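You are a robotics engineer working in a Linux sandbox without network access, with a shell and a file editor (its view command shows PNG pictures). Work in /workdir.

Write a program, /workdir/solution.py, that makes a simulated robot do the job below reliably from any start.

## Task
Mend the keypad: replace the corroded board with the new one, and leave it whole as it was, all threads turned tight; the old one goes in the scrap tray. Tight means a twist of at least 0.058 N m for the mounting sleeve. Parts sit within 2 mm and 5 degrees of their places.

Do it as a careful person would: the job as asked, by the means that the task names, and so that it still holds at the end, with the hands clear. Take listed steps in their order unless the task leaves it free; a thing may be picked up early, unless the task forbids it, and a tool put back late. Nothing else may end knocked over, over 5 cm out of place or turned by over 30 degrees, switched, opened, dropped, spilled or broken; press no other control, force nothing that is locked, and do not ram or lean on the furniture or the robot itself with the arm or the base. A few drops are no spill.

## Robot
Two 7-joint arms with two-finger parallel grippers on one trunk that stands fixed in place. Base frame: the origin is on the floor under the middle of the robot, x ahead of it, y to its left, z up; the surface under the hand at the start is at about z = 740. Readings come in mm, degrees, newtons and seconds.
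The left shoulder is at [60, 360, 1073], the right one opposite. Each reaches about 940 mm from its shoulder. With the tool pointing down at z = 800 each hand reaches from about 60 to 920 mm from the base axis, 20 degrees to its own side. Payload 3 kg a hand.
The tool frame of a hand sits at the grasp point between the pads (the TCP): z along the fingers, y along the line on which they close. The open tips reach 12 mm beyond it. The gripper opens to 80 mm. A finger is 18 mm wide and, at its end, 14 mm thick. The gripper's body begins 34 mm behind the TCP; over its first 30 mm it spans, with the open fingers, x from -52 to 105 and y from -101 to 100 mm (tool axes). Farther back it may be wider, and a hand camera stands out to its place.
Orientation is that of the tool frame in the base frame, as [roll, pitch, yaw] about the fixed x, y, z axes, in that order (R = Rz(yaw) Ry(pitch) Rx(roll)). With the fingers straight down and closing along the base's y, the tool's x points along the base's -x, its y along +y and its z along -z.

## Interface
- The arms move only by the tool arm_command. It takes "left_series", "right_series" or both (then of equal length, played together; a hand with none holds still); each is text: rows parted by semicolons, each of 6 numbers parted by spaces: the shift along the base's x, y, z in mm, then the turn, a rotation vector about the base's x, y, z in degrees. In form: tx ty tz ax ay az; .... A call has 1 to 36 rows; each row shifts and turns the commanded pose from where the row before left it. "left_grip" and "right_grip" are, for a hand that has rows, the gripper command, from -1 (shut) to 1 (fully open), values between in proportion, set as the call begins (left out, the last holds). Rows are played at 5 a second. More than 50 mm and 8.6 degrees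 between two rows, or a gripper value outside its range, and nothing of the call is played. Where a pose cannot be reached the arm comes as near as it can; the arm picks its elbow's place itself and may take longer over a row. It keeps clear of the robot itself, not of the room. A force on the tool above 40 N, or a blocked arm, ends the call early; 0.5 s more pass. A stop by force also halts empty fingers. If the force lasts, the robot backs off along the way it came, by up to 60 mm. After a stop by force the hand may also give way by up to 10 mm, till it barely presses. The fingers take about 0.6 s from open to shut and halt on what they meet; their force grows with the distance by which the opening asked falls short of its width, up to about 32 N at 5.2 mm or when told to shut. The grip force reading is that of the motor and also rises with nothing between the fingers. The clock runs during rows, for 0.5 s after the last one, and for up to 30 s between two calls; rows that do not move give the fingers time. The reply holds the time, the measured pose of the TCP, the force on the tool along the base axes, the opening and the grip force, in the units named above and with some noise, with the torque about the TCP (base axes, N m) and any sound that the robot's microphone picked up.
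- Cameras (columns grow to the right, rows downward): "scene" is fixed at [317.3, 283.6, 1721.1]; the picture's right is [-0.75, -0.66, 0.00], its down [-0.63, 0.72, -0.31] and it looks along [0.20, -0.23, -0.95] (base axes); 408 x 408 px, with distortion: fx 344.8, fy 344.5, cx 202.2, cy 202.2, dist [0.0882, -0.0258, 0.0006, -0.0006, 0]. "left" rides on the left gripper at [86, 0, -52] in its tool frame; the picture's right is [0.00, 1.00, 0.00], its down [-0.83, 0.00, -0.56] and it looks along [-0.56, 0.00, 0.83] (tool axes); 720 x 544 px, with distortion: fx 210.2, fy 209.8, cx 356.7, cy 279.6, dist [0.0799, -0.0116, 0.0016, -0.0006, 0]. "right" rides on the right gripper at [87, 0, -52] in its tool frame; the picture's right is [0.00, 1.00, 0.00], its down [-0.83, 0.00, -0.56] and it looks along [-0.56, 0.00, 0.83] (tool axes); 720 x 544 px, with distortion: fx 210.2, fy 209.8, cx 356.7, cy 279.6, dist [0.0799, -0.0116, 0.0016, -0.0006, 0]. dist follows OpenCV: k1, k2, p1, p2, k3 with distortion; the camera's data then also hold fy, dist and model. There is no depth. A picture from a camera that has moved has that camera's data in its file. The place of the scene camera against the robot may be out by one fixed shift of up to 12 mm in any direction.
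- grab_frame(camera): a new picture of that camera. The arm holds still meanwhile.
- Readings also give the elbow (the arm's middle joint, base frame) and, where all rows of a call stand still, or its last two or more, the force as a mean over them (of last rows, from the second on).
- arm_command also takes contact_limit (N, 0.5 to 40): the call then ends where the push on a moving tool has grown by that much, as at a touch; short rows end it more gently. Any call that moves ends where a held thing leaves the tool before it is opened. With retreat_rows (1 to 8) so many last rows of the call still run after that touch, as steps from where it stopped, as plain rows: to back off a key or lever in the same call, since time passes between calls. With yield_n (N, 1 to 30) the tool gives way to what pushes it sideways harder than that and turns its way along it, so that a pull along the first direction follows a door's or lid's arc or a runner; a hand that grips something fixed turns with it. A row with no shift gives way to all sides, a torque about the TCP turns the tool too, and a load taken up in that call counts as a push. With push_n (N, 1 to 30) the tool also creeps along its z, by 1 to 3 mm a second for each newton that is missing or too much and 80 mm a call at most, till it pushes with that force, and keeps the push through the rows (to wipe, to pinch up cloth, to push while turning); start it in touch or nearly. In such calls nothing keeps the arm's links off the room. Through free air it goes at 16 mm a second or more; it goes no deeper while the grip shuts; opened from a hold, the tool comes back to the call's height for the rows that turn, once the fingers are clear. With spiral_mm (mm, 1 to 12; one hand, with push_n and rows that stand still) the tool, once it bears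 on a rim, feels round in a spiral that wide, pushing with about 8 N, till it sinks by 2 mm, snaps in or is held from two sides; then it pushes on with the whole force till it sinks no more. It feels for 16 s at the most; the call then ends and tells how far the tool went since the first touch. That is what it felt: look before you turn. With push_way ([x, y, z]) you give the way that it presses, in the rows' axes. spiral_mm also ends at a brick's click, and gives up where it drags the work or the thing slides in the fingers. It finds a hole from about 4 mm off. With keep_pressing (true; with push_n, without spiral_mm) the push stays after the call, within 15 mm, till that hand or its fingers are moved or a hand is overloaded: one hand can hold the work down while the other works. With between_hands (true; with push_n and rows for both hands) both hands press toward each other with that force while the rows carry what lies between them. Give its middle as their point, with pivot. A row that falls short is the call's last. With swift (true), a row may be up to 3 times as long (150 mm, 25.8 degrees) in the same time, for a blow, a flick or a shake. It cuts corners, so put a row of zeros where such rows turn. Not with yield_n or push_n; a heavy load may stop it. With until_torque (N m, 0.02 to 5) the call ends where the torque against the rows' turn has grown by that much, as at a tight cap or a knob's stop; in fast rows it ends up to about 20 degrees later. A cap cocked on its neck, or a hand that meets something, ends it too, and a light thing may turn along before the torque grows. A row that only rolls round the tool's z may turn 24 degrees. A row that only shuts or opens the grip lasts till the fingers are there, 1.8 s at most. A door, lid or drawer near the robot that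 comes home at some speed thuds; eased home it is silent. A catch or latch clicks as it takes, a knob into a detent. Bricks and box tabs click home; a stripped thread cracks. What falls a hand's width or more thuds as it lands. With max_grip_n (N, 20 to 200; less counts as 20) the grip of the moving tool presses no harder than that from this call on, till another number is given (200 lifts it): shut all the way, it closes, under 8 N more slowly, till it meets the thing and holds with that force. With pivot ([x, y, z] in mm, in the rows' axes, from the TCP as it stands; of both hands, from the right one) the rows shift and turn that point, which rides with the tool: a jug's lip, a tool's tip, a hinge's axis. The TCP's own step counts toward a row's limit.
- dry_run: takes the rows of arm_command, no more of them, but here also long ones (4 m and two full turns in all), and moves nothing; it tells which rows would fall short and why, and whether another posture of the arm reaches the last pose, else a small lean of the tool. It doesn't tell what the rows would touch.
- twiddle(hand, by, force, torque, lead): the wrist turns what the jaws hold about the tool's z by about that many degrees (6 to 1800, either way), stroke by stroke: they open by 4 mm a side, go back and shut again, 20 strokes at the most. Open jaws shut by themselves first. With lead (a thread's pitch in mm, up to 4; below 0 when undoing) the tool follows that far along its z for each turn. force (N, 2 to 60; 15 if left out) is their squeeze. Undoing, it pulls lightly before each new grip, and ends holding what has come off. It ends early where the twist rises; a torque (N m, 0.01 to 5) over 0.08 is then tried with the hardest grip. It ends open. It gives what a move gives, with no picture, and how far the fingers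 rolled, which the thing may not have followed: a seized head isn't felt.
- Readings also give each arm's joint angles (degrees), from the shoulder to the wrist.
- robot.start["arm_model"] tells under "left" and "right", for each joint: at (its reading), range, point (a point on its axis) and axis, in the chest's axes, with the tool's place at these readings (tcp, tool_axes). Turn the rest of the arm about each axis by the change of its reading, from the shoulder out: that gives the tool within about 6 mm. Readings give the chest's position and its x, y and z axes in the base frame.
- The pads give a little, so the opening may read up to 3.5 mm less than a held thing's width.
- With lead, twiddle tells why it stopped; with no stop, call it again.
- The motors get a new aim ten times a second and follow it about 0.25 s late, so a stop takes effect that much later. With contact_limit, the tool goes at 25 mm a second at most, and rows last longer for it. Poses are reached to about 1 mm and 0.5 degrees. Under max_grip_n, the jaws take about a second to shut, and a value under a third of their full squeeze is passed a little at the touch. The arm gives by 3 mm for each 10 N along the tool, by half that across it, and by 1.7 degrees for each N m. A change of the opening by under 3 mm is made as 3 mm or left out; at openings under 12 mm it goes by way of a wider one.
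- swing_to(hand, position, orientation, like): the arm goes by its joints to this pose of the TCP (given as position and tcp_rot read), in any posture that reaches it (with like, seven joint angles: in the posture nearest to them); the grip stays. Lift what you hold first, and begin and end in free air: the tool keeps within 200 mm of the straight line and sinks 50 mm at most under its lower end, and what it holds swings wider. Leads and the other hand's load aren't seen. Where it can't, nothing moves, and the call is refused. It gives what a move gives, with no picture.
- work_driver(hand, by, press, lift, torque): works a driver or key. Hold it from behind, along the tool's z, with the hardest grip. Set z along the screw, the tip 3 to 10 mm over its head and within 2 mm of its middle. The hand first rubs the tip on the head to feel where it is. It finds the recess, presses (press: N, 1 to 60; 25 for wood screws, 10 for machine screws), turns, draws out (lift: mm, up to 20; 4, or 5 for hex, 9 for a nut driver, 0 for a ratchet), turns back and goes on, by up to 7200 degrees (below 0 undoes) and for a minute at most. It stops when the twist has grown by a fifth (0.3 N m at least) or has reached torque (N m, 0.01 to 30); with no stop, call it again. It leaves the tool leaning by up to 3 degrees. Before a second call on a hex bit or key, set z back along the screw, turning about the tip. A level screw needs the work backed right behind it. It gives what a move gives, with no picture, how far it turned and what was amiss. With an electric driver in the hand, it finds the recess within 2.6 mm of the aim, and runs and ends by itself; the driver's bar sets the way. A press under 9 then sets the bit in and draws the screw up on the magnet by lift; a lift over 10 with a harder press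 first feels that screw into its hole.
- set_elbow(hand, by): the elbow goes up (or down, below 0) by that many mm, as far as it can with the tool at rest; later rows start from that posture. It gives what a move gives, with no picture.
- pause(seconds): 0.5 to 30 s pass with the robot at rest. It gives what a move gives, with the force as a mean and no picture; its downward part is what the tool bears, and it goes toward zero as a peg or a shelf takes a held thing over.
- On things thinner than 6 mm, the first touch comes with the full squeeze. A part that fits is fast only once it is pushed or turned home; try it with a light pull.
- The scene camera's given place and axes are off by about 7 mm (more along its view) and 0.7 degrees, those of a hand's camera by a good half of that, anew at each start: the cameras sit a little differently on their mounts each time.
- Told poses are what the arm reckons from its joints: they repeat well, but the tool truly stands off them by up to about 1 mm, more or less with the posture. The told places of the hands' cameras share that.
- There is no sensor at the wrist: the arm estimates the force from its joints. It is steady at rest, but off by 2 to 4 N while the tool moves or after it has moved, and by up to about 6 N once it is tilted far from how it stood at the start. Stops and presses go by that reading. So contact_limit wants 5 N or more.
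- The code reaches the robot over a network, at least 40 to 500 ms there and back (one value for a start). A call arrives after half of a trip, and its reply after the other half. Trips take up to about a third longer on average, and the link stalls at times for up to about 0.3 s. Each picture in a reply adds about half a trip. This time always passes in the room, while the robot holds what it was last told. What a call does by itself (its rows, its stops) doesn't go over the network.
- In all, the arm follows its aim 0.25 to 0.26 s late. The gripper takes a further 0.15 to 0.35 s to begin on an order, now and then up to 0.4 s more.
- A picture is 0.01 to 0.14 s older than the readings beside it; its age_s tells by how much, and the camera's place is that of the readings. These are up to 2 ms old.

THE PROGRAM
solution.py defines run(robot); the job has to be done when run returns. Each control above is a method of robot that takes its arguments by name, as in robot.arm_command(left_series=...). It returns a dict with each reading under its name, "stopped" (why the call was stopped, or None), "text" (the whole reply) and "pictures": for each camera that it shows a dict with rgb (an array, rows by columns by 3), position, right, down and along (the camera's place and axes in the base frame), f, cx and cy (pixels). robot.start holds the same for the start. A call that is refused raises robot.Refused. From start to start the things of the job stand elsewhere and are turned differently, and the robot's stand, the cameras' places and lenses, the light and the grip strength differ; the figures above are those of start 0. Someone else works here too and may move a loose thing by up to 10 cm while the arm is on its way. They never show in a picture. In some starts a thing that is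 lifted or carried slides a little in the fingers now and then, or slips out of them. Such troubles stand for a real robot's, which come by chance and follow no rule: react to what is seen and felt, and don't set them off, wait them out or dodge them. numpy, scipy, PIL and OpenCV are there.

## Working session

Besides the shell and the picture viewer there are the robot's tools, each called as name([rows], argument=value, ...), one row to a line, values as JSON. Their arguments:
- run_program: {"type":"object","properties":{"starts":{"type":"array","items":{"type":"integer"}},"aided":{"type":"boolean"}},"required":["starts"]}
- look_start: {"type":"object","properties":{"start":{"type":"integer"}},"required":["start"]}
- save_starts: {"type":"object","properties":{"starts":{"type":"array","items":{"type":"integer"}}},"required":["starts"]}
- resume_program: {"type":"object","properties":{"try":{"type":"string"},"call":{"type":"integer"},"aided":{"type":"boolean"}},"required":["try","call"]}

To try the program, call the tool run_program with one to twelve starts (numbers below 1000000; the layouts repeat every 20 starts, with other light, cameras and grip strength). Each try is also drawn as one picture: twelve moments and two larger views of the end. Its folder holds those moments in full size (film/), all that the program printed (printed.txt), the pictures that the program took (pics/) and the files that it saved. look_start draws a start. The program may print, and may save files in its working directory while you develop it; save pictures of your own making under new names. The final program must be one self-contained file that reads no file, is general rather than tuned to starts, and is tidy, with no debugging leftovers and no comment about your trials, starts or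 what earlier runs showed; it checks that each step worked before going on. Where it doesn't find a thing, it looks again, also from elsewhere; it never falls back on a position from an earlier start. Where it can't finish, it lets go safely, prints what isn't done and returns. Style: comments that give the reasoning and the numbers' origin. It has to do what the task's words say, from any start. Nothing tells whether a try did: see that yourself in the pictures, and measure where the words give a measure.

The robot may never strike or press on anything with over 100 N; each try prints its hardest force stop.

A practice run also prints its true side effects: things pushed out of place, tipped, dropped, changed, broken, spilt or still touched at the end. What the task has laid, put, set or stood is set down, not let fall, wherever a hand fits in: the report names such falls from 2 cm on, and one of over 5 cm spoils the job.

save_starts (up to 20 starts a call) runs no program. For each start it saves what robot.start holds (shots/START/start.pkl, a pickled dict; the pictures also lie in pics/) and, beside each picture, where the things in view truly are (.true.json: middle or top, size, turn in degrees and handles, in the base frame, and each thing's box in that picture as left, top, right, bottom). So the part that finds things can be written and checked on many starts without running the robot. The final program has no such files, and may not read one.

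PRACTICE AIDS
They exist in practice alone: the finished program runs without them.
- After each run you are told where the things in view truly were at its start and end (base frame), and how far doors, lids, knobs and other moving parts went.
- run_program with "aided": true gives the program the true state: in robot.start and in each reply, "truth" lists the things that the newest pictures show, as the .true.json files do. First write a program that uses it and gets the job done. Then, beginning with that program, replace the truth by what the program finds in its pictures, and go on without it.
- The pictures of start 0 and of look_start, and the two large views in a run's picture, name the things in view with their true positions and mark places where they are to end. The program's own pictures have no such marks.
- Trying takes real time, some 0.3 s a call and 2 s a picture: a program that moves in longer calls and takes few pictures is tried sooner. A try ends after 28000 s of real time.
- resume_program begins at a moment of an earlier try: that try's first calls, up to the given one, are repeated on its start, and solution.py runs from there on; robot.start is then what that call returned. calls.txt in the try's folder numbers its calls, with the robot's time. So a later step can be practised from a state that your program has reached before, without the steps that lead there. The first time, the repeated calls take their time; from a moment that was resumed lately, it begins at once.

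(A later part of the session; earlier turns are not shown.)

```bash
cd /workdir && ls && ls runs | tail -20 && wc -l src/*.py && diff -r old/src_045 src
```

```text
a0.txt
a1.txt
dev
dv.py
geo.py
mk.sh
mont.py
old
pics
rcases.pkl
rcases.py
replay.py
rf.py
runs
scases.pkl
scases.py
sec.sh
shots
solution.py
src
start0
sub.py
t1.py
t10.py
t11.py
t12.py
t13.py
t14.py
t15.py
t16.py
t17.py
t18.py
t19.py
t2.py
t20.py
t21.py
t22.py
t23.py
t24.py
t25.py
t26.py
t27.py
t28.py
t29.py
t3.py
t30.py
t31.py
t32.py
t33.py
t34.py
t34_0.pkl
t34_1.pkl
t35.py
t36.py
t37.py
t38.py
t39.py
t4.py
t40.py
t41.py
t42.py
t43.py
t5.py
t6.py
t7.py
t8.py
t9.py
tmp_a.png
tmp_b.png
truth.py
045_start101
045_start103
045_start82
045_start84
045_start88
045_start90
045_start92
045_start93
045_start95
045_start98
045_start99
047_start101
048_start101
049_start98
050_start101
050_start11
050_start7
050_start82
050_start90
050_start98
  109 src/10_geometry.py
  338 src/20_vision.py
  149 src/30_parts.py
  216 src/40_hand.py
  628 src/50_job.py
 1440 total
diff -r old/src_045/50_job.py src/50_job.py
45,47d44
<     def seated(self, part, seat):
<         return np.linalg.norm((part.pose - self.panel.pose @ seat)[:3, 3]) < 6
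< 
49c46,51
<         return part is self.retainer and self.seated(part, RETAINER_SEAT)
---
>         return part is self.retainer and np.linalg.norm((part.pose - self.panel.pose @ RETAINER_SEAT)[:3, 3]) < 6
> 
>     def on_stud(self, part):
>         """A sleeve that merely stands beside a stud has its middle 10 mm off, or more."""
>         middle = apply(inv(self.panel.pose) @ part.pose, (0, 0, 15))
>         return part.small and any(np.linalg.norm(middle - (0, y, SLEEVE_SEAT + 16)) < 8 for y in STUDS.values())
147,152c149,158
<     def recognise(self, view, part, T, screens=()):
<         """The part's pose if it is within a few millimetres of T, else None."""
<         fits = []
<         if part.small:      # a sleeve shows its distance badly, so the level expected comes first
<             screens = [*screens, (FIXTURE, self.panel.pose)]
<             fits = [fit([view], part.shape, levelled(T) @ pose(yaw=yaw), LEVEL, NEAR, screens) for yaw in (0, 20, -20)]
---
>     def recognise(self, view, part, screens=()):
>         """The part's pose if it is within a few millimetres of where it was, else None."""
>         T, fits = part.pose, []
>         if part.small:      # one view shows a sleeve's distance and lean badly, so what is expected comes first
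>             screens, starts = [*screens, (FIXTURE, self.panel.pose)], [levelled(T)]
>             if self.on_stud(part):      # there it can only stand upright: home, or on top of the thread
>                 x, y, _ = apply(T, (0, 0, 15))
>                 starts = [pose((x, y, self.bench + SLEEVE_SEAT + up), yaw_of(T)) for up in (0, THREAD)]
>             fits = [fit([view], part.shape, S @ pose(yaw=yaw), LEVEL, reaches, screens)
>                     for S, yaw, reaches in product(starts, (0, 20, -20), (WIDE, NEAR))]
154c160
<             if any(share > 0.75 for _, share in fits):
---
>             if self.on_stud(part) or any(share > 0.75 for _, share in fits):
262c268
<             T = self.recognise(hand.look(), part, part.pose)
---
>             T = self.recognise(hand.look(), part)
318c324
<             if any(self.seated(part, seat) for seat in SLEEVE_SEATS.values()):
---
>             if self.on_stud(part):
381c387
<         part.pose = T = self.recognise(hand.look(), part, goal)
---
>         part.pose = T = self.recognise(hand.look(), part)
462c468
<             seen = self.recognise(right.look(), self.retainer, self.retainer.pose)
---
>             seen = self.recognise(right.look(), self.retainer)
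509,510c515,516
<         T, share = max((fit([view], CLOSED, raised(self.panel.pose, z), LOOSE, WIDE, screens) for z in (0, 6)),
<                        key=lambda item: item[1])
---
>         T, share = max((fit([view], CLOSED, raised(self.panel.pose, z), give, WIDE, screens)
>                         for z, give in ((0, LEVEL), (0, LOOSE), (6, LOOSE))), key=lambda item: item[1])
558c564
<         if self.recognise(view, tray, tray.pose, [(old.shape, view.hand @ self.held)]) is None:
---
>         if self.recognise(view, tray, [(old.shape, view.hand @ self.held)]) is None:
```

```bash
cd /workdir && cat src/50_job.py
```

```text
# ---------------------------------------------------------------- the job

TRAVEL = 88.0       # an empty hand's height over the bench: its tips clear the sleeves by 16 mm
CARRY = 44.0        # a carried part's: 14 mm over a parked sleeve, and no far way to fall
SPARE = 12.0        # how far a carried part keeps above the studs, in case it slides
NEAREST = 370.0     # nearer to the robot, a raised hand would fold its elbow to the stop
TIGHT = 0.15        # N m; the task asks for 0.058, and the wrist's reading is coarse
# Postures, as joint angles. Left to itself, the arm may follow a hand that lies
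# over with its wrist underneath, where the forearm would come down on the bench.
WRIST_PLAIN, WRIST_ABOVE = [30, 10, 0, 130, 0, 50, 20], [30, 20, 0, 135, -135, 45, -20]


def hand_points(opening):
    """Points on the outside of a hand: the fingertips and, set 3 mm lower for
    safety, its body, the camera and its bracket."""
    across = opening / 2 + np.linspace(0, 14, 5)
    return np.vstack([lattice(np.linspace(-9, 9, 5), np.r_[across, -across], [-12, -4, 4]),
                      lattice(np.linspace(-31, 31, 7), np.linspace(-101, 101, 21), [31]),
                      lattice((-104, -86), (-20, 0, 20), [37]), [(52, 0, 31)]])


class Job:
    def __init__(self, robot):
        self.left, self.right = Hand(robot, "left"), Hand(robot, "right")
        self.panel, self.tray = shut_panel(), tray()
        self.sleeves = {side: sleeve(side) for side in STUDS}
        self.plate, self.retainer, self.toppled = plate(), retainer(), toppled_sleeve()
        self.new = board("new board", GREEN, (145, 30, (0.25, 1), (15, 200)))
        self.old = board("corroded board", EITHER, (36, 14, (0.22, 0.8), (30, 155)))
        self.working = None     # the hand that is over the work
        self.held = None        # the pose in that hand of the part that it holds

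    @property
    def bench(self):
        return self.panel.pose[2, 3]

    def over(self, x, y, z, yaw=0.0):
        return self.panel.pose @ pose((x, y, z), yaw)

    def other(self, hand):
        return self.left if hand is self.right else self.right

    def clipped(self, part):
        return part is self.retainer and np.linalg.norm((part.pose - self.panel.pose @ RETAINER_SEAT)[:3, 3]) < 6

    def on_stud(self, part):
        """A sleeve that merely stands beside a stud has its middle 10 mm off, or more."""
        middle = apply(inv(self.panel.pose) @ part.pose, (0, 0, 15))
        return part.small and any(np.linalg.norm(middle - (0, y, SLEEVE_SEAT + 16)) < 8 for y in STUDS.values())

    # ------------------------------------------------------------ getting about

    def travel(self, hand, T, opening=None):
        """Takes an empty hand up, across and down to T."""
        if self.working not in (None, hand):
            self.rest(self.working)
        self.working = hand
        high = self.bench + TRAVEL
        if apart(hand.aim, T) < 25 and angle_between(hand.aim, T) < 20:
            high = min(high, hand.aim[2, 3])
        if hand.aim[2, 3] < high - 1:   # the fingers may still be round something
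            hand.move(at_height(hand.aim, high))
        if (hand.move(at_height(T, max(T[2, 3], high)), opening=opening)
                or T[2, 3] < high and hand.move(T, pace=5, contact_limit=12)):
            raise Mishap("the hand was stopped on its way")

    def rest(self, hand):
        """Out of the other hand's way, beside the panel."""
        self.working = None
        self.travel(hand, self.over(-130, 400 * hand.sign, 150))
        self.working = None

    def flying(self, part, T):
        """T at the height at which the part is carried there."""
        studs = apply(inv(T) @ self.panel.pose, [(0, y, 0) for y in STUDS.values()])
        gap = np.linalg.norm(np.maximum(np.abs(studs[:, :2]) - part.half, 0), axis=1).min()
        return at_height(T, self.bench + max(CARRY, STUD_TOP + SPARE - 0.6 * max(gap - 12, 0)))

    def carry(self, hand, part, T):
        """Takes the held part across to T."""
        there = self.flying(part, T) @ inv(self.held)
        here = self.flying(part, levelled(hand.aim @ self.held)) @ inv(self.held)
        across = [self.flying(part, S @ self.held) @ inv(self.held) for S in hand.path(here, there, 12)]
        if hand.move(here, *across, T @ inv(self.held), pace=15):
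            raise Mishap("it was stopped on its way")

    def clearance(self, T, opening, part):
        """How far a hand at T stays from all that is known but the part."""
        points = apply(T, hand_points(opening))
        others = [(other.shape, other.pose) for other in (self.tray, self.plate, *self.sleeves.values())
                  if other is not part and other.pose is not None]
        return min(points[:, 2].min() - self.bench + 3.5,     # fingertips may graze the bench
                   *(shape.clearance(apply(inv(S), points)) for shape, S in [(FIXTURE, self.panel.pose)] + others))

    # ------------------------------------------------------------ finding things

    def survey(self):
        """Finds the panel, and calibrates each camera over its own sleeve."""
        for hand in (self.left, self.right):
            lookout = pose((420, 240 * hand.sign, BENCH + 240))
            hand.move(at_height(lookout, max(hand.place[2], BENCH + 270)), lookout, opening=80)
            for shift in (0, -40, -80):     # dark things behind the pads can mislead
                if shift:
                    hand.move(pose((shift, 0, 0)) @ lookout)
                if hand.find_pads():
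                    break
        for x, y in ((420, 240), (360, 120), (480, 120), (420, 360)):
            self.left.move(pose((x, y, BENCH + 240)))
            found = search([self.left.look()], self.panel, [BENCH], np.arange(-45, 46, 3))
            if found and found[0][1] > 0.5:
                break
        else:
            raise Trouble("the panel is not to be seen")
        self.panel.pose = found[0][0]
        self.working = self.right
        for hand in (self.left, self.right):
            self.calibrate(hand)
        for part, seat in ((self.plate, PLATE_SEAT), (self.retainer, RETAINER_SEAT), (self.old, BOARD_SEAT),
                           *((self.sleeves[side], SLEEVE_SEATS[side]) for side in STUDS)):
            part.pose = self.panel.pose @ seat

    def calibrate(self, hand):
        for x in (-60, -90, -30):
            self.travel(hand, self.over(x, STUDS[hand.side] / 2, 130))
            found = search([hand.look()], self.panel, [self.bench], yaw_of(self.panel.pose) + np.arange(-3, 4))
            if not found or found[0][1] < 0.5:
                continue
            self.panel.pose, views = found[0][0], []
            for yaw, opening in ((-120, 80), (-30, 50), (60, 26)):
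                hand.move(self.over(0, STUDS[hand.side], 100, yaw * hand.sign), opening=opening)
                views.append(hand.look())
            T = hand.calibrate(views, self.panel.shape, self.panel.pose)
            if T is not None:
                self.panel.pose = T
                return
        raise Trouble(f"the {hand.side} camera cannot be calibrated")

    def track_panel(self, view, shape, screens=()):
        """The panel has 2 mm of play in its fixture, and each arm errs in its own
        way, so it is measured afresh from wherever a hand is about to work."""
        T, share = fit([view], shape, self.panel.pose, (0.7, 0.7, 3, 30, 30, 2), (8, 6) + NEAR, screens)
        good = share > 0.5 and apart(T, self.panel.pose) < 6 and abs(T[2, 3] - self.bench) < 3
        if good:
            self.panel.pose = levelled(T)
        return good

    def recognise(self, view, part, screens=()):
        """The part's pose if it is within a few millimetres of where it was, else None."""
        T, fits = part.pose, []
        if part.small:      # one view shows a sleeve's distance and lean badly, so what is expected comes first
            screens, starts = [*screens, (FIXTURE, self.panel.pose)], [levelled(T)]
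            if self.on_stud(part):      # there it can only stand upright: home, or on top of the thread
                x, y, _ = apply(T, (0, 0, 15))
                starts = [pose((x, y, self.bench + SLEEVE_SEAT + up), yaw_of(T)) for up in (0, THREAD)]
            fits = [fit([view], part.shape, S @ pose(yaw=yaw), LEVEL, reaches, screens)
                    for S, yaw, reaches in product(starts, (0, 20, -20), (WIDE, NEAR))]
        for reaches in (WIDE, NEAR):    # a wide reach may be drawn to a patch of glare
            if self.on_stud(part) or any(share > 0.75 for _, share in fits):
                break
            S, share = fit([view], part.shape, T, part.give, reaches, screens)
            if tilt_of(S) < (8 if part.small else 2):   # within the fit's own scatter
                S, share = fit([view], part.shape, levelled(S), LEVEL, NEAR, screens)
            fits.append((S, share))
        T, share = max(fits, key=lambda item: item[1])
        return T if share > 0.55 else None

    def possible(self, part, T):
        """Whether the part can lie at T: not in the bench, the fixture or mid-air. A sleeve is not
        to be mixed up with its twin, the fixture's yellow label, or the leaflet beyond the panel."""
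        local = inv(self.panel.pose) @ T
        corners, lowest, highest = part.outline(local), -5, 60
        if part.small:      # it is handled only while the panel is shut
            x, y, _ = apply(local, part.cues[0][2])
            twins = [twin.pose for twin in self.sleeves.values() if twin.pose is not None]
            if x > 120 or abs(x + 54) < 11 and abs(y) < 32 or any(apart(T, twin) < 12 for twin in twins):
                return False
            lowest, highest = ground(x, y, -4) - 4, ground(x, y, 6) + 12
        return (lowest < local[2, 3] < highest and tilt_of(T) < 60
                and corners[:, 2].min() > -5 and FIXTURE.clearance(corners) > -3.5)

    def seek(self, part, hand, near):
        """Looks for the part from above the pose near, then from all round; each
        time in two views, since one does not tell how far off a thing is."""
        x, y, _ = apply(inv(self.panel.pose), near[:3, 3])
        other = self.other(hand)
        lookouts = [(hand, min(x, 40) - 20, y, 140), (hand, -150, y, 210),
                    (hand, -20, 280 * hand.sign, 210), (hand, -130, 0, 210), (hand, 50, y, 150),
                    (other, -130, 250 * other.sign, 210), (hand, -150, 380 * hand.sign, 210)]
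        forms, part.pose, found = [part, self.toppled] if part.small else [part], None, []
        for looker, x, y, z in lookouts:
            x = max(x, NEAREST - self.panel.pose[0, 3])
            stands = [self.over(x, y + side, z) for side in (-40, 40)]
            if not all(looker.reaches(T) for T in stands):
                continue
            views = []
            for T in stands:
                self.travel(looker, T, 80)
                views.append(looker.look())
            found += [(share, T, form) for form in forms
                      for T, share in search(views, form, self.bench + np.array([0, 14, 28, 40]),
                                             screens=[(FIXTURE, self.panel.pose)], radius=300)
                      if share > 0.6 and self.possible(form, T)]
            if any(share > 0.78 for share, _, _ in found):  # a weaker likeness may be chance
                break
        if not found:
            raise Trouble(f"the {part.name} is not to be found")
        _, T, form = max(found, key=lambda item: item[0])
        form.pose = T
        if form is self.toppled:
            self.stand_up(hand, part)

    def reserve(self, hand, part, x, y):
        """Finds the part a spot on the bare bench before the panel, near (x, y)."""
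        if part.spot is not None:
            return
        taken = [other.outline(T) for other in (self.panel, *self.sleeves.values(), self.plate, self.retainer)
                 for T in (other.pose, other.spot) if other is not part and T is not None]
        places = lattice(np.arange(BENCH_EDGE + 20 + part.half[0], -60, 5), np.arange(-350, 400, 5), [0])
        spots = [self.over(*p) for p in sorted(places, key=lambda p: np.hypot(p[0] - x, p[1] - y))]
        # 10 mm to spare; a sleeve needs more, being narrower than the fingers.
        half = np.maximum(np.add(part.half, 10), (22, 30))
        for look_y in (y, 200 * hand.sign):
            self.travel(hand, self.over(-130, look_y, 200), 80)
            room = Plan(hand.look(), self.bench).room(taken)
            part.spot = next((T for T in spots if hand.reaches(T) and room(T, half)), None)
            if part.spot is not None:
                return
        raise Trouble(f"there is no room for the {part.name}")

    # ------------------------------------------------------------ handling parts

    def choose_grasp(self, hand, part, goal):
        """A hand and a grasp that the wrist allows at both ends: the given hand if
        it can, clear of all else, upright, and turned least, away from the leaflet."""
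        grasps = list(part.grasps)
        if tilt_of(part.pose) > 10:     # the pads can take a leaning part somewhat askew
            grasps += [(raised(grasp, 2.5) @ pose(turn=(0, pitch, 0)), width)
                       for grasp, width in part.grasps for pitch in (15, -15)]

        def cost(choice):
            arm, grasp, width = choice
            ends = [part.pose @ grasp] + ([] if part.small else [goal @ grasp])
            if not all(arm.reaches(T) for T in ends):
                return np.inf
            turns = sum((yaw_of(T) / 90) ** 2 + max(abs(arm.winding(T)) - 100, 0) / 50 + (tilt_of(T) / 20) ** 2
                        for T in ends)
            tight = max(2 - self.clearance(ends[0], width + 6, part), 0)
            failures = sum(was is arm and angle_between(T, ends[0]) < 10 for was, T in part.failed)
            return 30 * (arm is not hand) + turns + 8 * min(tight, 2) + tight + 16 * failures
        arms = [hand] if self.clipped(part) else [self.left, self.right]
        best = min(((arm, *grasp) for arm in arms for grasp in grasps), key=cost)
        if cost(best) == np.inf:
            raise Trouble(f"the {part.name} is out of reach")
        return best

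    def approach(self, hand, part, goal):
        """Brings a hand just over the part, which may have been moved since it was
        last seen, and returns that hand with its grasp."""
        for _ in range(4):
            hand, grasp, width = self.choose_grasp(hand, part, goal)
            try:
                self.travel(hand, part.pose @ raised(grasp, 28), width + 6)
            except Mishap:
                part.failed.append((hand, part.pose @ grasp))
                raise Lost("the hand cannot get to where it was seen") from None
            T = self.recognise(hand.look(), part)
            if T is None:
                raise Lost("it is not where it was")
            near = apart(T, part.pose) < 5 and angle_between(T, part.pose) < (16 if part.small else 8)
< truncated lines 272-327 >
...d)[2, 3], 5)
        if hand.feel((0, 0, min(rise, 18)), 15):
            self.put_back(hand, start, "it sticks")
        hand.move(raised(start, rise), pace=15)
        view = self.check_hold(hand, part)
        if self.clipped(part):      # the housing is too light to be felt, but it would be seen
            T = view.hand @ self.held
            if fit([view], housing_shape(), T @ inv(RETAINER_SEAT), screens=[(part.shape, T)])[1] > 0.6:
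                self.put_back(hand, start, "the housing comes along")
        return hand

    def put_back(self, hand, T, why):
        """Gives up a part that does not come away, leaving it where it was."""
        hand.move(T, pace=2, free=False)
        self.let_go(hand)
        raise Mishap(why)

    def aimed(self, part, goal):
        """The goal; for a sleeve, turned so that the hand ends at yaw 0."""
        return pose(goal[:3, 3], yaw_of(self.held)) if part.period == 60 else goal

    def set_down(self, hand, part, goal):
        goal = self.aimed(part, goal)
        self.carry(hand, part, raised(goal, 16))
        self.check_hold(hand, part)
        hand.move(raised(goal, 7) @ inv(self.held))
        if not hand.feel((0, 0, -14)):
            raise Mishap("it finds nothing to stand on")
        part.pose = pose((*(hand.pose @ self.held)[:2, 3], goal[2, 3]), yaw_of(goal))
        self.let_go(hand)
        self.confirm(hand, part, 8)

    def let_go(self, hand):
        """Opens no wider than the housing has room for, and draws the fingers out."""
        if hand.squeeze > 5:
            hand.open(hand.opening + 7)
        hand.move(raised(hand.aim, 28), pace=15)

    def insert(self, hand, part, seat, top, landmarks):
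        """Lowers the part to its seat over pins or studs whose tips are at the height top."""
        lead = top - seat[2, 3]
        self.carry(hand, part, raised(self.aimed(part, self.panel.pose @ seat), lead + SPARE))
        for _ in range(4):
            view = self.check_hold(hand, part)
            if landmarks is not None:
                self.track_panel(view, landmarks, [(part.shape, view.hand @ self.held)])
            goal = self.aimed(part, self.panel.pose @ seat) @ inv(self.held)
            hand.settle(raised(goal, lead + 3))
            hand.feel((0, 0, -lead - 7))
            if hand.place[2] - goal[2, 3] > 3:
                hand.play([hand.aim] * 5, push_n=6, spiral_mm=3, push_way=[0, 0, -1])
            if hand.place[2] - goal[2, 3] < 3:
                part.pose = self.aimed(part, self.panel.pose @ seat)
                return
            hand.move(at_height(hand.aim, goal[2, 3] + lead + SPARE), pace=8)
        raise Mishap("it does not go on")

    def confirm(self, hand, part, within):
        """Looks whether the part lies where it was left."""
        goal = part.pose
        part.pose = T = self.recognise(hand.look(), part)
        slack = 2 if part.small else 0      # a sleeve that is upside down slides a little lower
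        if T is None or apart(T, goal) > within + slack or abs(T[2, 3] - goal[2, 3]) > 3 + slack or tilt_of(T) > 3:
            raise Mishap("it does not lie where it should")

    def lay_down(self, hand, part):
        """A sleeve's ends look alike, but only one is threaded. It is let go on the
        bench beyond its tipping point (28 degrees), with its foot toward the robot:
        that is the end which stand_up takes and turns uppermost."""
        spot = self.plate.spot @ pose((-35, 85 * hand.sign, 0))     # free again by now
        hand = self.fetch(hand, part, spot)
        self.carry(hand, part, raised(self.aimed(part, spot), 25))
        hand.move(hand.aim @ pose(turn=(0, 40, 0)))
        hand.feel((0, 0, -36))
        hand.open(30)

    def stand_up(self, hand, part):
        """Takes the toppled sleeve by one end and stands it on the back plate, within
        10 degrees of upright. Only there, with its body beyond the plate's edge and its
        camera on top, can the hand lie over so far."""
        hand, grasp, width = self.approach(hand, self.toppled, None)
        self.grip(hand, self.toppled, grasp, width)
        foot = self.over(-14, 65 if hand is self.left else -60, SLEEVE_SEAT)
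        T = foot @ pose(yaw=180) @ pose(turn=(0, 70, 0)) @ pose((-21, 0, 3))
        high = pose((-80, 0, 115)) @ T      # a swing may sink by 50 mm
        hand.move(raised(hand.aim, 10), at_height(hand.aim, self.bench + 75), pose(high[:3, 3]), pace=15)
        hand.swing(high, WRIST_ABOVE)
        try:
            if hand.move(raised(T, 45), raised(T, 10), pace=15) or not hand.feel((0, 0, -20)):
                raise Mishap("it finds nothing to stand on")
            hand.open(hand.opening + 12)
        finally:
            with suppress(Lost):
                hand.move(raised(T, 45), high, pace=15)
            hand.swing(pose(high[:3, 3]), WRIST_PLAIN)
        self.seek(part, hand, foot)

    def put_aside(self, hand, part):
        """Empties the hand after a mishap; what it holds is set down at its spot."""
        if hand.load:
            part.pose = None
            with suppress(Mishap):
                self.carry(hand, part, raised(self.aimed(part, part.spot), 25))
        if hand.load:
            with suppress(Lost):
                hand.feel((0, 0, self.bench + 8 - hand.place[2]))
        self.let_go(hand)

    def park(self, hand, part, x, y):
        """Lays a part on the bench, unless it has come to lie at its spot already."""
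        self.reserve(hand, part, x, y)
        if np.linalg.norm((part.pose - part.spot)[:3, 3]) > 10 or tilt_of(part.pose) > 3:
            self.set_down(self.fetch(hand, part, part.spot), part, part.spot)

    def mount(self, hand, part, seat, top, landmarks):
        hand = self.fetch(hand, part, self.panel.pose @ seat)
        hand.sounds = ""
        self.insert(hand, part, seat, top, landmarks)
        if part is self.retainer:
            self.clip(hand)
        self.let_go(hand)
        self.confirm(hand, part, 2.5)

    # ------------------------------------------------------------ the retainer's push fit

    def unclip(self, grasp, width):
        """The retainer holds on harder than the housing weighs, so the left hand
        presses on both rims while the right one pulls. It stands as near as the
        hands' brackets allow, leaning away, and presses a little toward the
        fixture's end, whose friction helps."""
        left, right = self.left, self.right
        lean = pose(turn=(-20, 0, 0)) @ pose(yaw=-90)
        try:
            left.move(self.over(0, 160, 110) @ lean, self.over(0, 48, 58) @ lean, opening=56, pace=25)
            if not left.feel((0, 0, -22)):
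                raise Mishap("the housing's rim is not where it should be")
            way = self.panel.pose[:3, :3] @ (0, -0.42, -0.91)
            for push in (12, 22, 30):   # asked for at once, a push may overshoot into the robot's 40 N stop
                left.play([left.aim] * 4, push_n=push, push_way=way.round(3).tolist(), keep_pressing=True)
            if left.force[2] < 20:
                raise Mishap("the housing is not held down")
            seen = self.recognise(right.look(), self.retainer)
            self.retainer.pose = self.retainer.pose if seen is None else seen
            self.grip(right, self.retainer, grasp, width)
            start, low, rim = right.aim, right.place[2], left.place[2]
            for _ in range(14):
                if right.move(raised(right.aim, 1.5), free=False) or right.place[2] > low + 3:
                    break
            # If the housing tips up instead, it lifts the left hand about half as far as the right.
            left.read(right.reply)
            if right.place[2] < low + 3 or left.place[2] > rim + 0.7:
                self.put_back(right, start, "it does not come off")
        finally:
            left.move(left.pose @ pose((0, 0, 25)), self.over(0, 160, 110) @ lean,
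                      self.over(-130, 400, 150), pace=25)

    def clip(self, hand):
        """Presses the retainer home in steps of about 2 N, until it snaps in. Its
        tab is near one end, so the hand also tips a little toward the other."""
        tip = pose(turn=0.3 * self.panel.pose[:3, 0])[:3, :3]
        for _ in range(20):
            if "snap" in hand.sounds or np.linalg.norm(hand.force) > 35:    # the robot stops at 40 N
                break
            T = raised(hand.aim, -1.0)
            T[:3, :3] = tip @ T[:3, :3]
            hand.move(T, free=False)
        hand.move(hand.pose, free=False)
        if "snap" not in hand.sounds:
            self.let_go(hand)
            raise Mishap("it does not snap home")

    # ------------------------------------------------------------ threads

    def unscrew(self, hand, part):
        """Ends with the sleeve in the hand, off its thread."""
        hand.load = None
        for _ in range(4):
            if "come off" in hand.twiddle(-1800, force=60)[1]:
                break
        else:
            raise Mishap("it does not come off its thread")
        hand.shut()
        hand.load, self.held = 14, inv(part.grasps[2][0])
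        # The panel is so light that a sleeve which still held would lift it unfelt.
        start = hand.aim
        hand.move(raised(start, 2), free=False)
        view = hand.look()
        screens = [(part.shape, view.hand @ self.held)]
        T, share = max((fit([view], CLOSED, raised(self.panel.pose, z), give, WIDE, screens)
                        for z, give in ((0, LEVEL), (0, LOOSE), (6, LOOSE))), key=lambda item: item[1])
        foot = apply(inv(self.panel.pose), part.pose[:3, 3])
        if share > 0.5 and apply(T, foot)[2] > part.pose[2, 3] + 3.5:
            self.put_back(hand, raised(start, -4), "the panel comes along")

    def screw(self, hand):
        part, seat = self.sleeves[hand.side], SLEEVE_SEATS[hand.side]
        self.mount(hand, part, raised(seat, THREAD), STUD_TOP, CLOSED)
        hand, grasp, width = self.approach(hand, part, part.pose)
        self.grip(hand, part, grasp, width)
        hand.load, turns, tight = None, 0, False
        for _ in range(6):
            by, why = hand.twiddle(1800, force=20, torque=TIGHT)
            turns += by / 360
            # Tight is what meets the torque again at once in a fresh grip.
            tight = "torque" in why and by < 15
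            if tight or turns > THREAD / PITCH + 1.5 and not why:
                break
        self.let_go(hand)
        part.pose = pose((*part.pose[:2, 3], self.bench + SLEEVE_SEAT), yaw_of(hand.aim))
        if not tight and not why:
            self.lay_down(hand, part)
            raise Lost("it spins without taking the thread, so it goes on by its other end")
        if not tight or turns < THREAD / PITCH - 1.5:
            raise Mishap("it jams before it is home")
        self.confirm(hand, part, 4)

    # ------------------------------------------------------------ the steps

    def look_at_housing(self, hand, y):
        for x, z in ((0, 66), (-20, 100), (20, 130)):
            self.travel(hand, self.over(x, y, z), 60)
            if self.track_panel(hand.look(), housing_shape()):
                return
        raise Trouble("the housing does not lie in its fixture")

    def remove_retainer(self):
        self.look_at_housing(self.right, -70)
        self.park(self.right, self.retainer, -185, 0)

    def scrap_old_board(self):
        old, tray = self.old, self.tray
        old.spot = self.new.spot = self.plate.pose @ pose((0, -80, 1.5))    # on the plate's flat end
        self.seek(tray, self.left, self.over(0, 290, 0))
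        goal = pose((*tray.pose[:2, 3], self.bench + TRAY_FLOOR), wrap(yaw_of(tray.pose), 180))
        hand = self.fetch(self.left, old, goal)
        self.carry(hand, old, self.flying(old, goal))
        view = self.check_hold(hand, old)
        if self.recognise(view, tray, [(old.shape, view.hand @ self.held)]) is None:
            raise Mishap("the scrap tray is no longer there")
        self.set_down(hand, old, goal)

    def fit_new_board(self):
        self.look_at_housing(self.right, -70)
        if self.new.pose is None:
            self.seek(self.new, self.right, self.over(-70, -250, 0))
        self.mount(self.right, self.new, BOARD_SEAT, PIN_TOP, housing_shape())

    def fit_retainer(self):
        self.mount(self.right, self.retainer, RETAINER_SEAT, PIN_TOP + 3, housing_shape())

    def fit_plate(self):
        self.look_at_housing(self.left, 15)
        self.mount(self.left, self.plate, PLATE_SEAT, STUD_TOP, None)

    def steps(self):
        """Each step's name, the part that it handles, and what does it."""
        left, right, sleeves = self.left, self.right, self.sleeves
        return [("find the panel", self.panel, self.survey),
                ("take off the right sleeve", sleeves["right"], lambda: self.park(right, sleeves["right"], -185, 90)),
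                ("take off the left sleeve", sleeves["left"], lambda: self.park(left, sleeves["left"], -185, 160)),
                ("take off the back plate", self.plate, lambda: self.park(left, self.plate, -105, 75)),
                ("take out the retainer", self.retainer, self.remove_retainer),
                ("put the corroded board in the scrap tray", self.old, self.scrap_old_board),
                ("put in the new board", self.new, self.fit_new_board),
                ("put back the retainer", self.retainer, self.fit_retainer),
                ("put back the back plate", self.plate, self.fit_plate),
                ("screw the left sleeve tight", sleeves["left"], lambda: self.screw(left)),
                ("screw the right sleeve tight", sleeves["right"], lambda: self.screw(right))]

    def attempt(self, part, step):
        """Runs the step, and begins it afresh after a mishap."""
        for again in range(8):
            try:
                if again and self.working:
                    self.put_aside(self.working, part)
                    if part.pose is None:
                        self.seek(part, self.working, self.working.pose)
                return step()
            except (Mishap, self.left.robot.Refused) as mishap:
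                print(f"{part.name}: {mishap}")
                if isinstance(mishap, Lost):
                    part.pose = None
        raise Trouble(f"the {part.name} keeps going wrong")


def run(robot):
    job = Job(robot)
    steps = job.steps()
    for done, (_, part, step) in enumerate(steps):
        try:
            job.attempt(part, step)
        except Exception as trouble:    # whatever it is, the hand must not be left holding
            print(f"Stopped: {trouble}. Not done: " + "; ".join(name for name, _, _ in steps[done:]))
            if job.working:
                with suppress(Trouble, robot.Refused):
                    job.put_aside(job.working, part)
            break
    else:
        print("The keypad is mended.")
    if job.working:
        with suppress(Trouble, robot.Refused):
            job.rest(job.working)
```

```bash
cd /workdir && sed -n 270,330p src/50_job.py; cat dev/x9.py; cat dev/trace.py; cat mk.sh
```

```text
                raise Lost("it is not where it was")
            near = apart(T, part.pose) < 5 and angle_between(T, part.pose) < (16 if part.small else 8)
            part.pose = T
            if near:
                return hand, grasp, width
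        raise Mishap("it does not lie still")

    def grip(self, hand, part, grasp, width):
        hand.settle(part.pose @ raised(grasp, 13))
        up = part.pose[:3, 2]
        if hand.feel(-13 * up, 7):
            if (hand.place - (part.pose @ grasp)[:3, 3]) @ up > 2.5:
                part.failed.append((hand, hand.pose))
                raise Mishap("the fingers met something")
            hand.move(pose(0.7 * up) @ hand.aim, free=False)
        hand.shut()
        if abs(hand.opening - width) > 2.2:
            part.failed.append((hand, hand.pose))
            raise Mishap("the fingers did not close on its handle")
        hand.load, part.failed = width, []
        # Closing centres the handle between the pads and squares it to them.
        off = (inv(hand.pose) @ part.pose @ grasp)[:3, 3]
        self.held = pose((off[0], 0, off[2])) @ inv(grasp)

    def check_hold(self, hand, part):
        """Looks where the part is in the hand now. It may have slid down or tipped
        between the pads, and a sleeve may be held by its corners."""
        view, fits = hand.look(), []
        yaws = (0, 30, 15, -15) if part.period == 60 else (0,)
        for pitch, drop, yaw in product((0, 10, -10, 22, -22), (0, 5, 10), yaws):
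            guess = raised(pose(turn=(0, pitch, 0)) @ self.held, -drop) @ pose(yaw=yaw)

            def terms(x):
                return [(view, part.shape, view.hand @ moved(x) @ guess)]
            x = adjust(terms, (0.5, 1.5, 0.5, 1.5, 0.4, 1.0), WIDE)
            # So near the camera, edges are blurred and glare hides some of them.
            match = Match(*terms(x)[0], 3)
            share = (match.hits() + match.hits(1.8)) / 2 / max(25, match.count)
            fits.append((share + 0.05 * (not fits), moved(x) @ guess))
            if share > 0.75:
                break
        share, held = max(fits, key=lambda item: item[0])
        if share < 0.5:
            raise Mishap("it has shifted in the fingers")
        self.held = held
        return view

    def fetch(self, hand, part, goal):
        """Picks the part up, straight to the height at which it is carried."""
        hand, grasp, width = self.approach(hand, part, goal)
        if self.clipped(part):
            self.unclip(grasp, width)
        else:
            self.grip(hand, part, grasp, width)
            if self.on_stud(part):
                self.unscrew(hand, part)
        start = hand.aim
        rise = max(self.flying(part, start @ self.held)[2, 3] - (start @ self.held)[2, 3], 5)
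        if hand.feel((0, 0, min(rise, 18)), 15):
            self.put_back(hand, start, "it sticks")
        hand.move(raised(start, rise), pace=15)


# ======== dev: force the rare paths at the sleeves
_ONCE=set(); _un=Job.unscrew; _cf=Job.confirm
def _once(k):
    r=k not in _ONCE; _ONCE.add(k); return r
def _unscrew(self,hand,part):
    odd=int(abs(self.left.mount[0,3])*1e3)%2
    if (hand is self.left)==bool(odd) and _once('early'):
        def fake(by,**k):
            del hand.twiddle
            Hand.twiddle(hand,-int(200+abs(hand.mount[1,3])*1e3%300),**k); hand.shut(); hand.move(raised(hand.aim,4.5),free=False); note('   ## FORCED early pull'); return 0,'come off'
        hand.twiddle=fake
    elif (hand is self.left)!=bool(odd) and _once('back'):
        _QS.clear(); _un(self,hand,part); note('   ## unscrew shares',np.array(_QS)); note('   ## FORCED put back'); self.put_back(hand,raised(hand.aim,-6),'forced put back')
    _QS.clear()
    try: return _un(self,hand,part)
    finally: note('   ## unscrew shares',np.array(_QS))
Job.unscrew=_unscrew
def _confirm(self,hand,part,within):
    _cf(self,hand,part,within)
    if within==4 and hand is self.right and _once('confirm'): raise Mishap('forced redo')
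Job.confirm=_confirm


# ======== dev tracing
_NAMES={'toppled sleeve':'mounting sleeve','left sleeve':'mounting sleeve','right sleeve':'mounting sleeve','back plate':'plate','retainer':'retainer','new board':'new board','corroded board':'corroded','scrap tray':'tray'}
def _truth_near(part,T):
    c=[t for t in _TRUTH[0] if 'centre' in t and _NAMES.get(part.name,'?') in t['name']]
    if not c or T is None: return [(t['centre'],t['yaw'],t['tilt']) for t in c]
    t=min(c,key=lambda t:np.linalg.norm(np.array(t['centre'])-T[:3,3])); return (t['centre'],t['yaw']+90,t['tilt'])
def _trace(name,fmt):
    f=getattr(Job,name)
    def g(self,*a,**k):
        r=f(self,*a,**k); note('   ##',name,fmt(self,r,*a,**k)); return r
    setattr(Job,name,g)
_sh=lambda T:'None' if T is None else show(T)
_rec=Job.recognise
def _recognise(self,view,part,*a):
    _QS.clear(); r=_rec(self,view,part,*a)
    note('   ## recognise','%s exp %s got %s q%.2f T%s'%(part.name,_sh(part.pose),_sh(r),max(_QS),_truth_near(part,part.pose)),np.array(_QS)); return r
Job.recognise=_recognise; _QS=[]
_ch=Job.check_hold
def _check_hold(self,hand,part):
    was=self.held
    try: return _ch(self,hand,part)
    finally:
        t=_truth_near(part,hand.pose@was); true=''
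        if isinstance(t,tuple):
            mid={'back plate':7.75,'retainer':5.2}.get(part.name,15 if part.period==60 else 6)
            true='true-est %s yaw %.0f tilt %d'%((inv(hand.pose)[:3,:3]@(t[0]-apply(hand.pose@self.held,(0,0,mid)))).round(1),wrap(t[1]-yaw_of(hand.pose@self.held),part.period),t[2])
        note('   ## hold',part.name,'was',_sh(was),'now',_sh(self.held),true)
Job.check_hold=_check_hold
_trace('track_panel',lambda s,r,*a,**k:'%s %s q%.2f'%(r,_sh(s.panel.pose),_Q[0]))
_search=search
def search(views,part,*a,**k):
    import time; t=time.process_time(); r=_search(views,part,*a,**k); best=[]
    for T,q in r:
        if len(best)<3 and all(np.linalg.norm((T-B)[:3,3])>4 or np.linalg.norm(turn_between(T,B))>15 and part.period>60 for B,_ in best): best.append((T,q))
    note('   ## search',part.name,'%d in %.0fs'%(len(r),time.process_time()-t),' | '.join('%s q%.2f'%(show(T),q) for T,q in best),'T',_truth_near(part,r[0][0] if r else None)); return r
_trace('reserve',lambda s,r,hand,part,*a:_sh(inv(s.panel.pose)@part.spot))
_trace('calibrate',lambda s,r,hand:'%s %s'%(_sh(s.panel.pose),hand.offset[:2,3]))
_Q=[0]; _fit=fit
def fit(*a,**k):
    r=_fit(*a,**k); _Q[0]=r[1]; _QS.append(r[1]); return r
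_steps=Job.steps
def _logged(self):
    def wrapd(name,part,step):
        def go():
            note('=====',name,_N[0]); 
            robot=self.left.robot; self.left.robot=self.right.robot=None
            r=[self.left.reply,self.right.reply]; self.left.reply=self.right.reply=None
            pickle.dump(_state(self),open('state_%d.pkl'%_N[0],'wb'))
            self.left.robot=self.right.robot=robot; self.left.reply,self.right.reply=r
            return step()
        return name,part,go
    return [wrapd(*s) for s in _steps(self)]
def _state(job):
    return dict(hands={h.side:{k:v for k,v in vars(h).items() if k not in('robot','reply')} for h in(job.left,job.right)},
                parts={p.name:(p.pose,p.spot) for p in(job.panel,job.tray,job.plate,job.retainer,job.new,job.old,*job.sleeves.values())},working=job.working and job.working.side)
Job.steps=_logged
_att=Job.attempt
def _attempt(self,part,step):
    try: return _att(self,part,step)
    except Exception: note(traceback.format_exc()); raise
Job.attempt=_attempt
#!/bin/sh
cd /workdir; cat src/*.py "$@" dev/log.py > solution.py; python -m pyflakes solution.py 2>/dev/null | head; python -c "import ast;ast.parse(open('solution.py').read())"
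```

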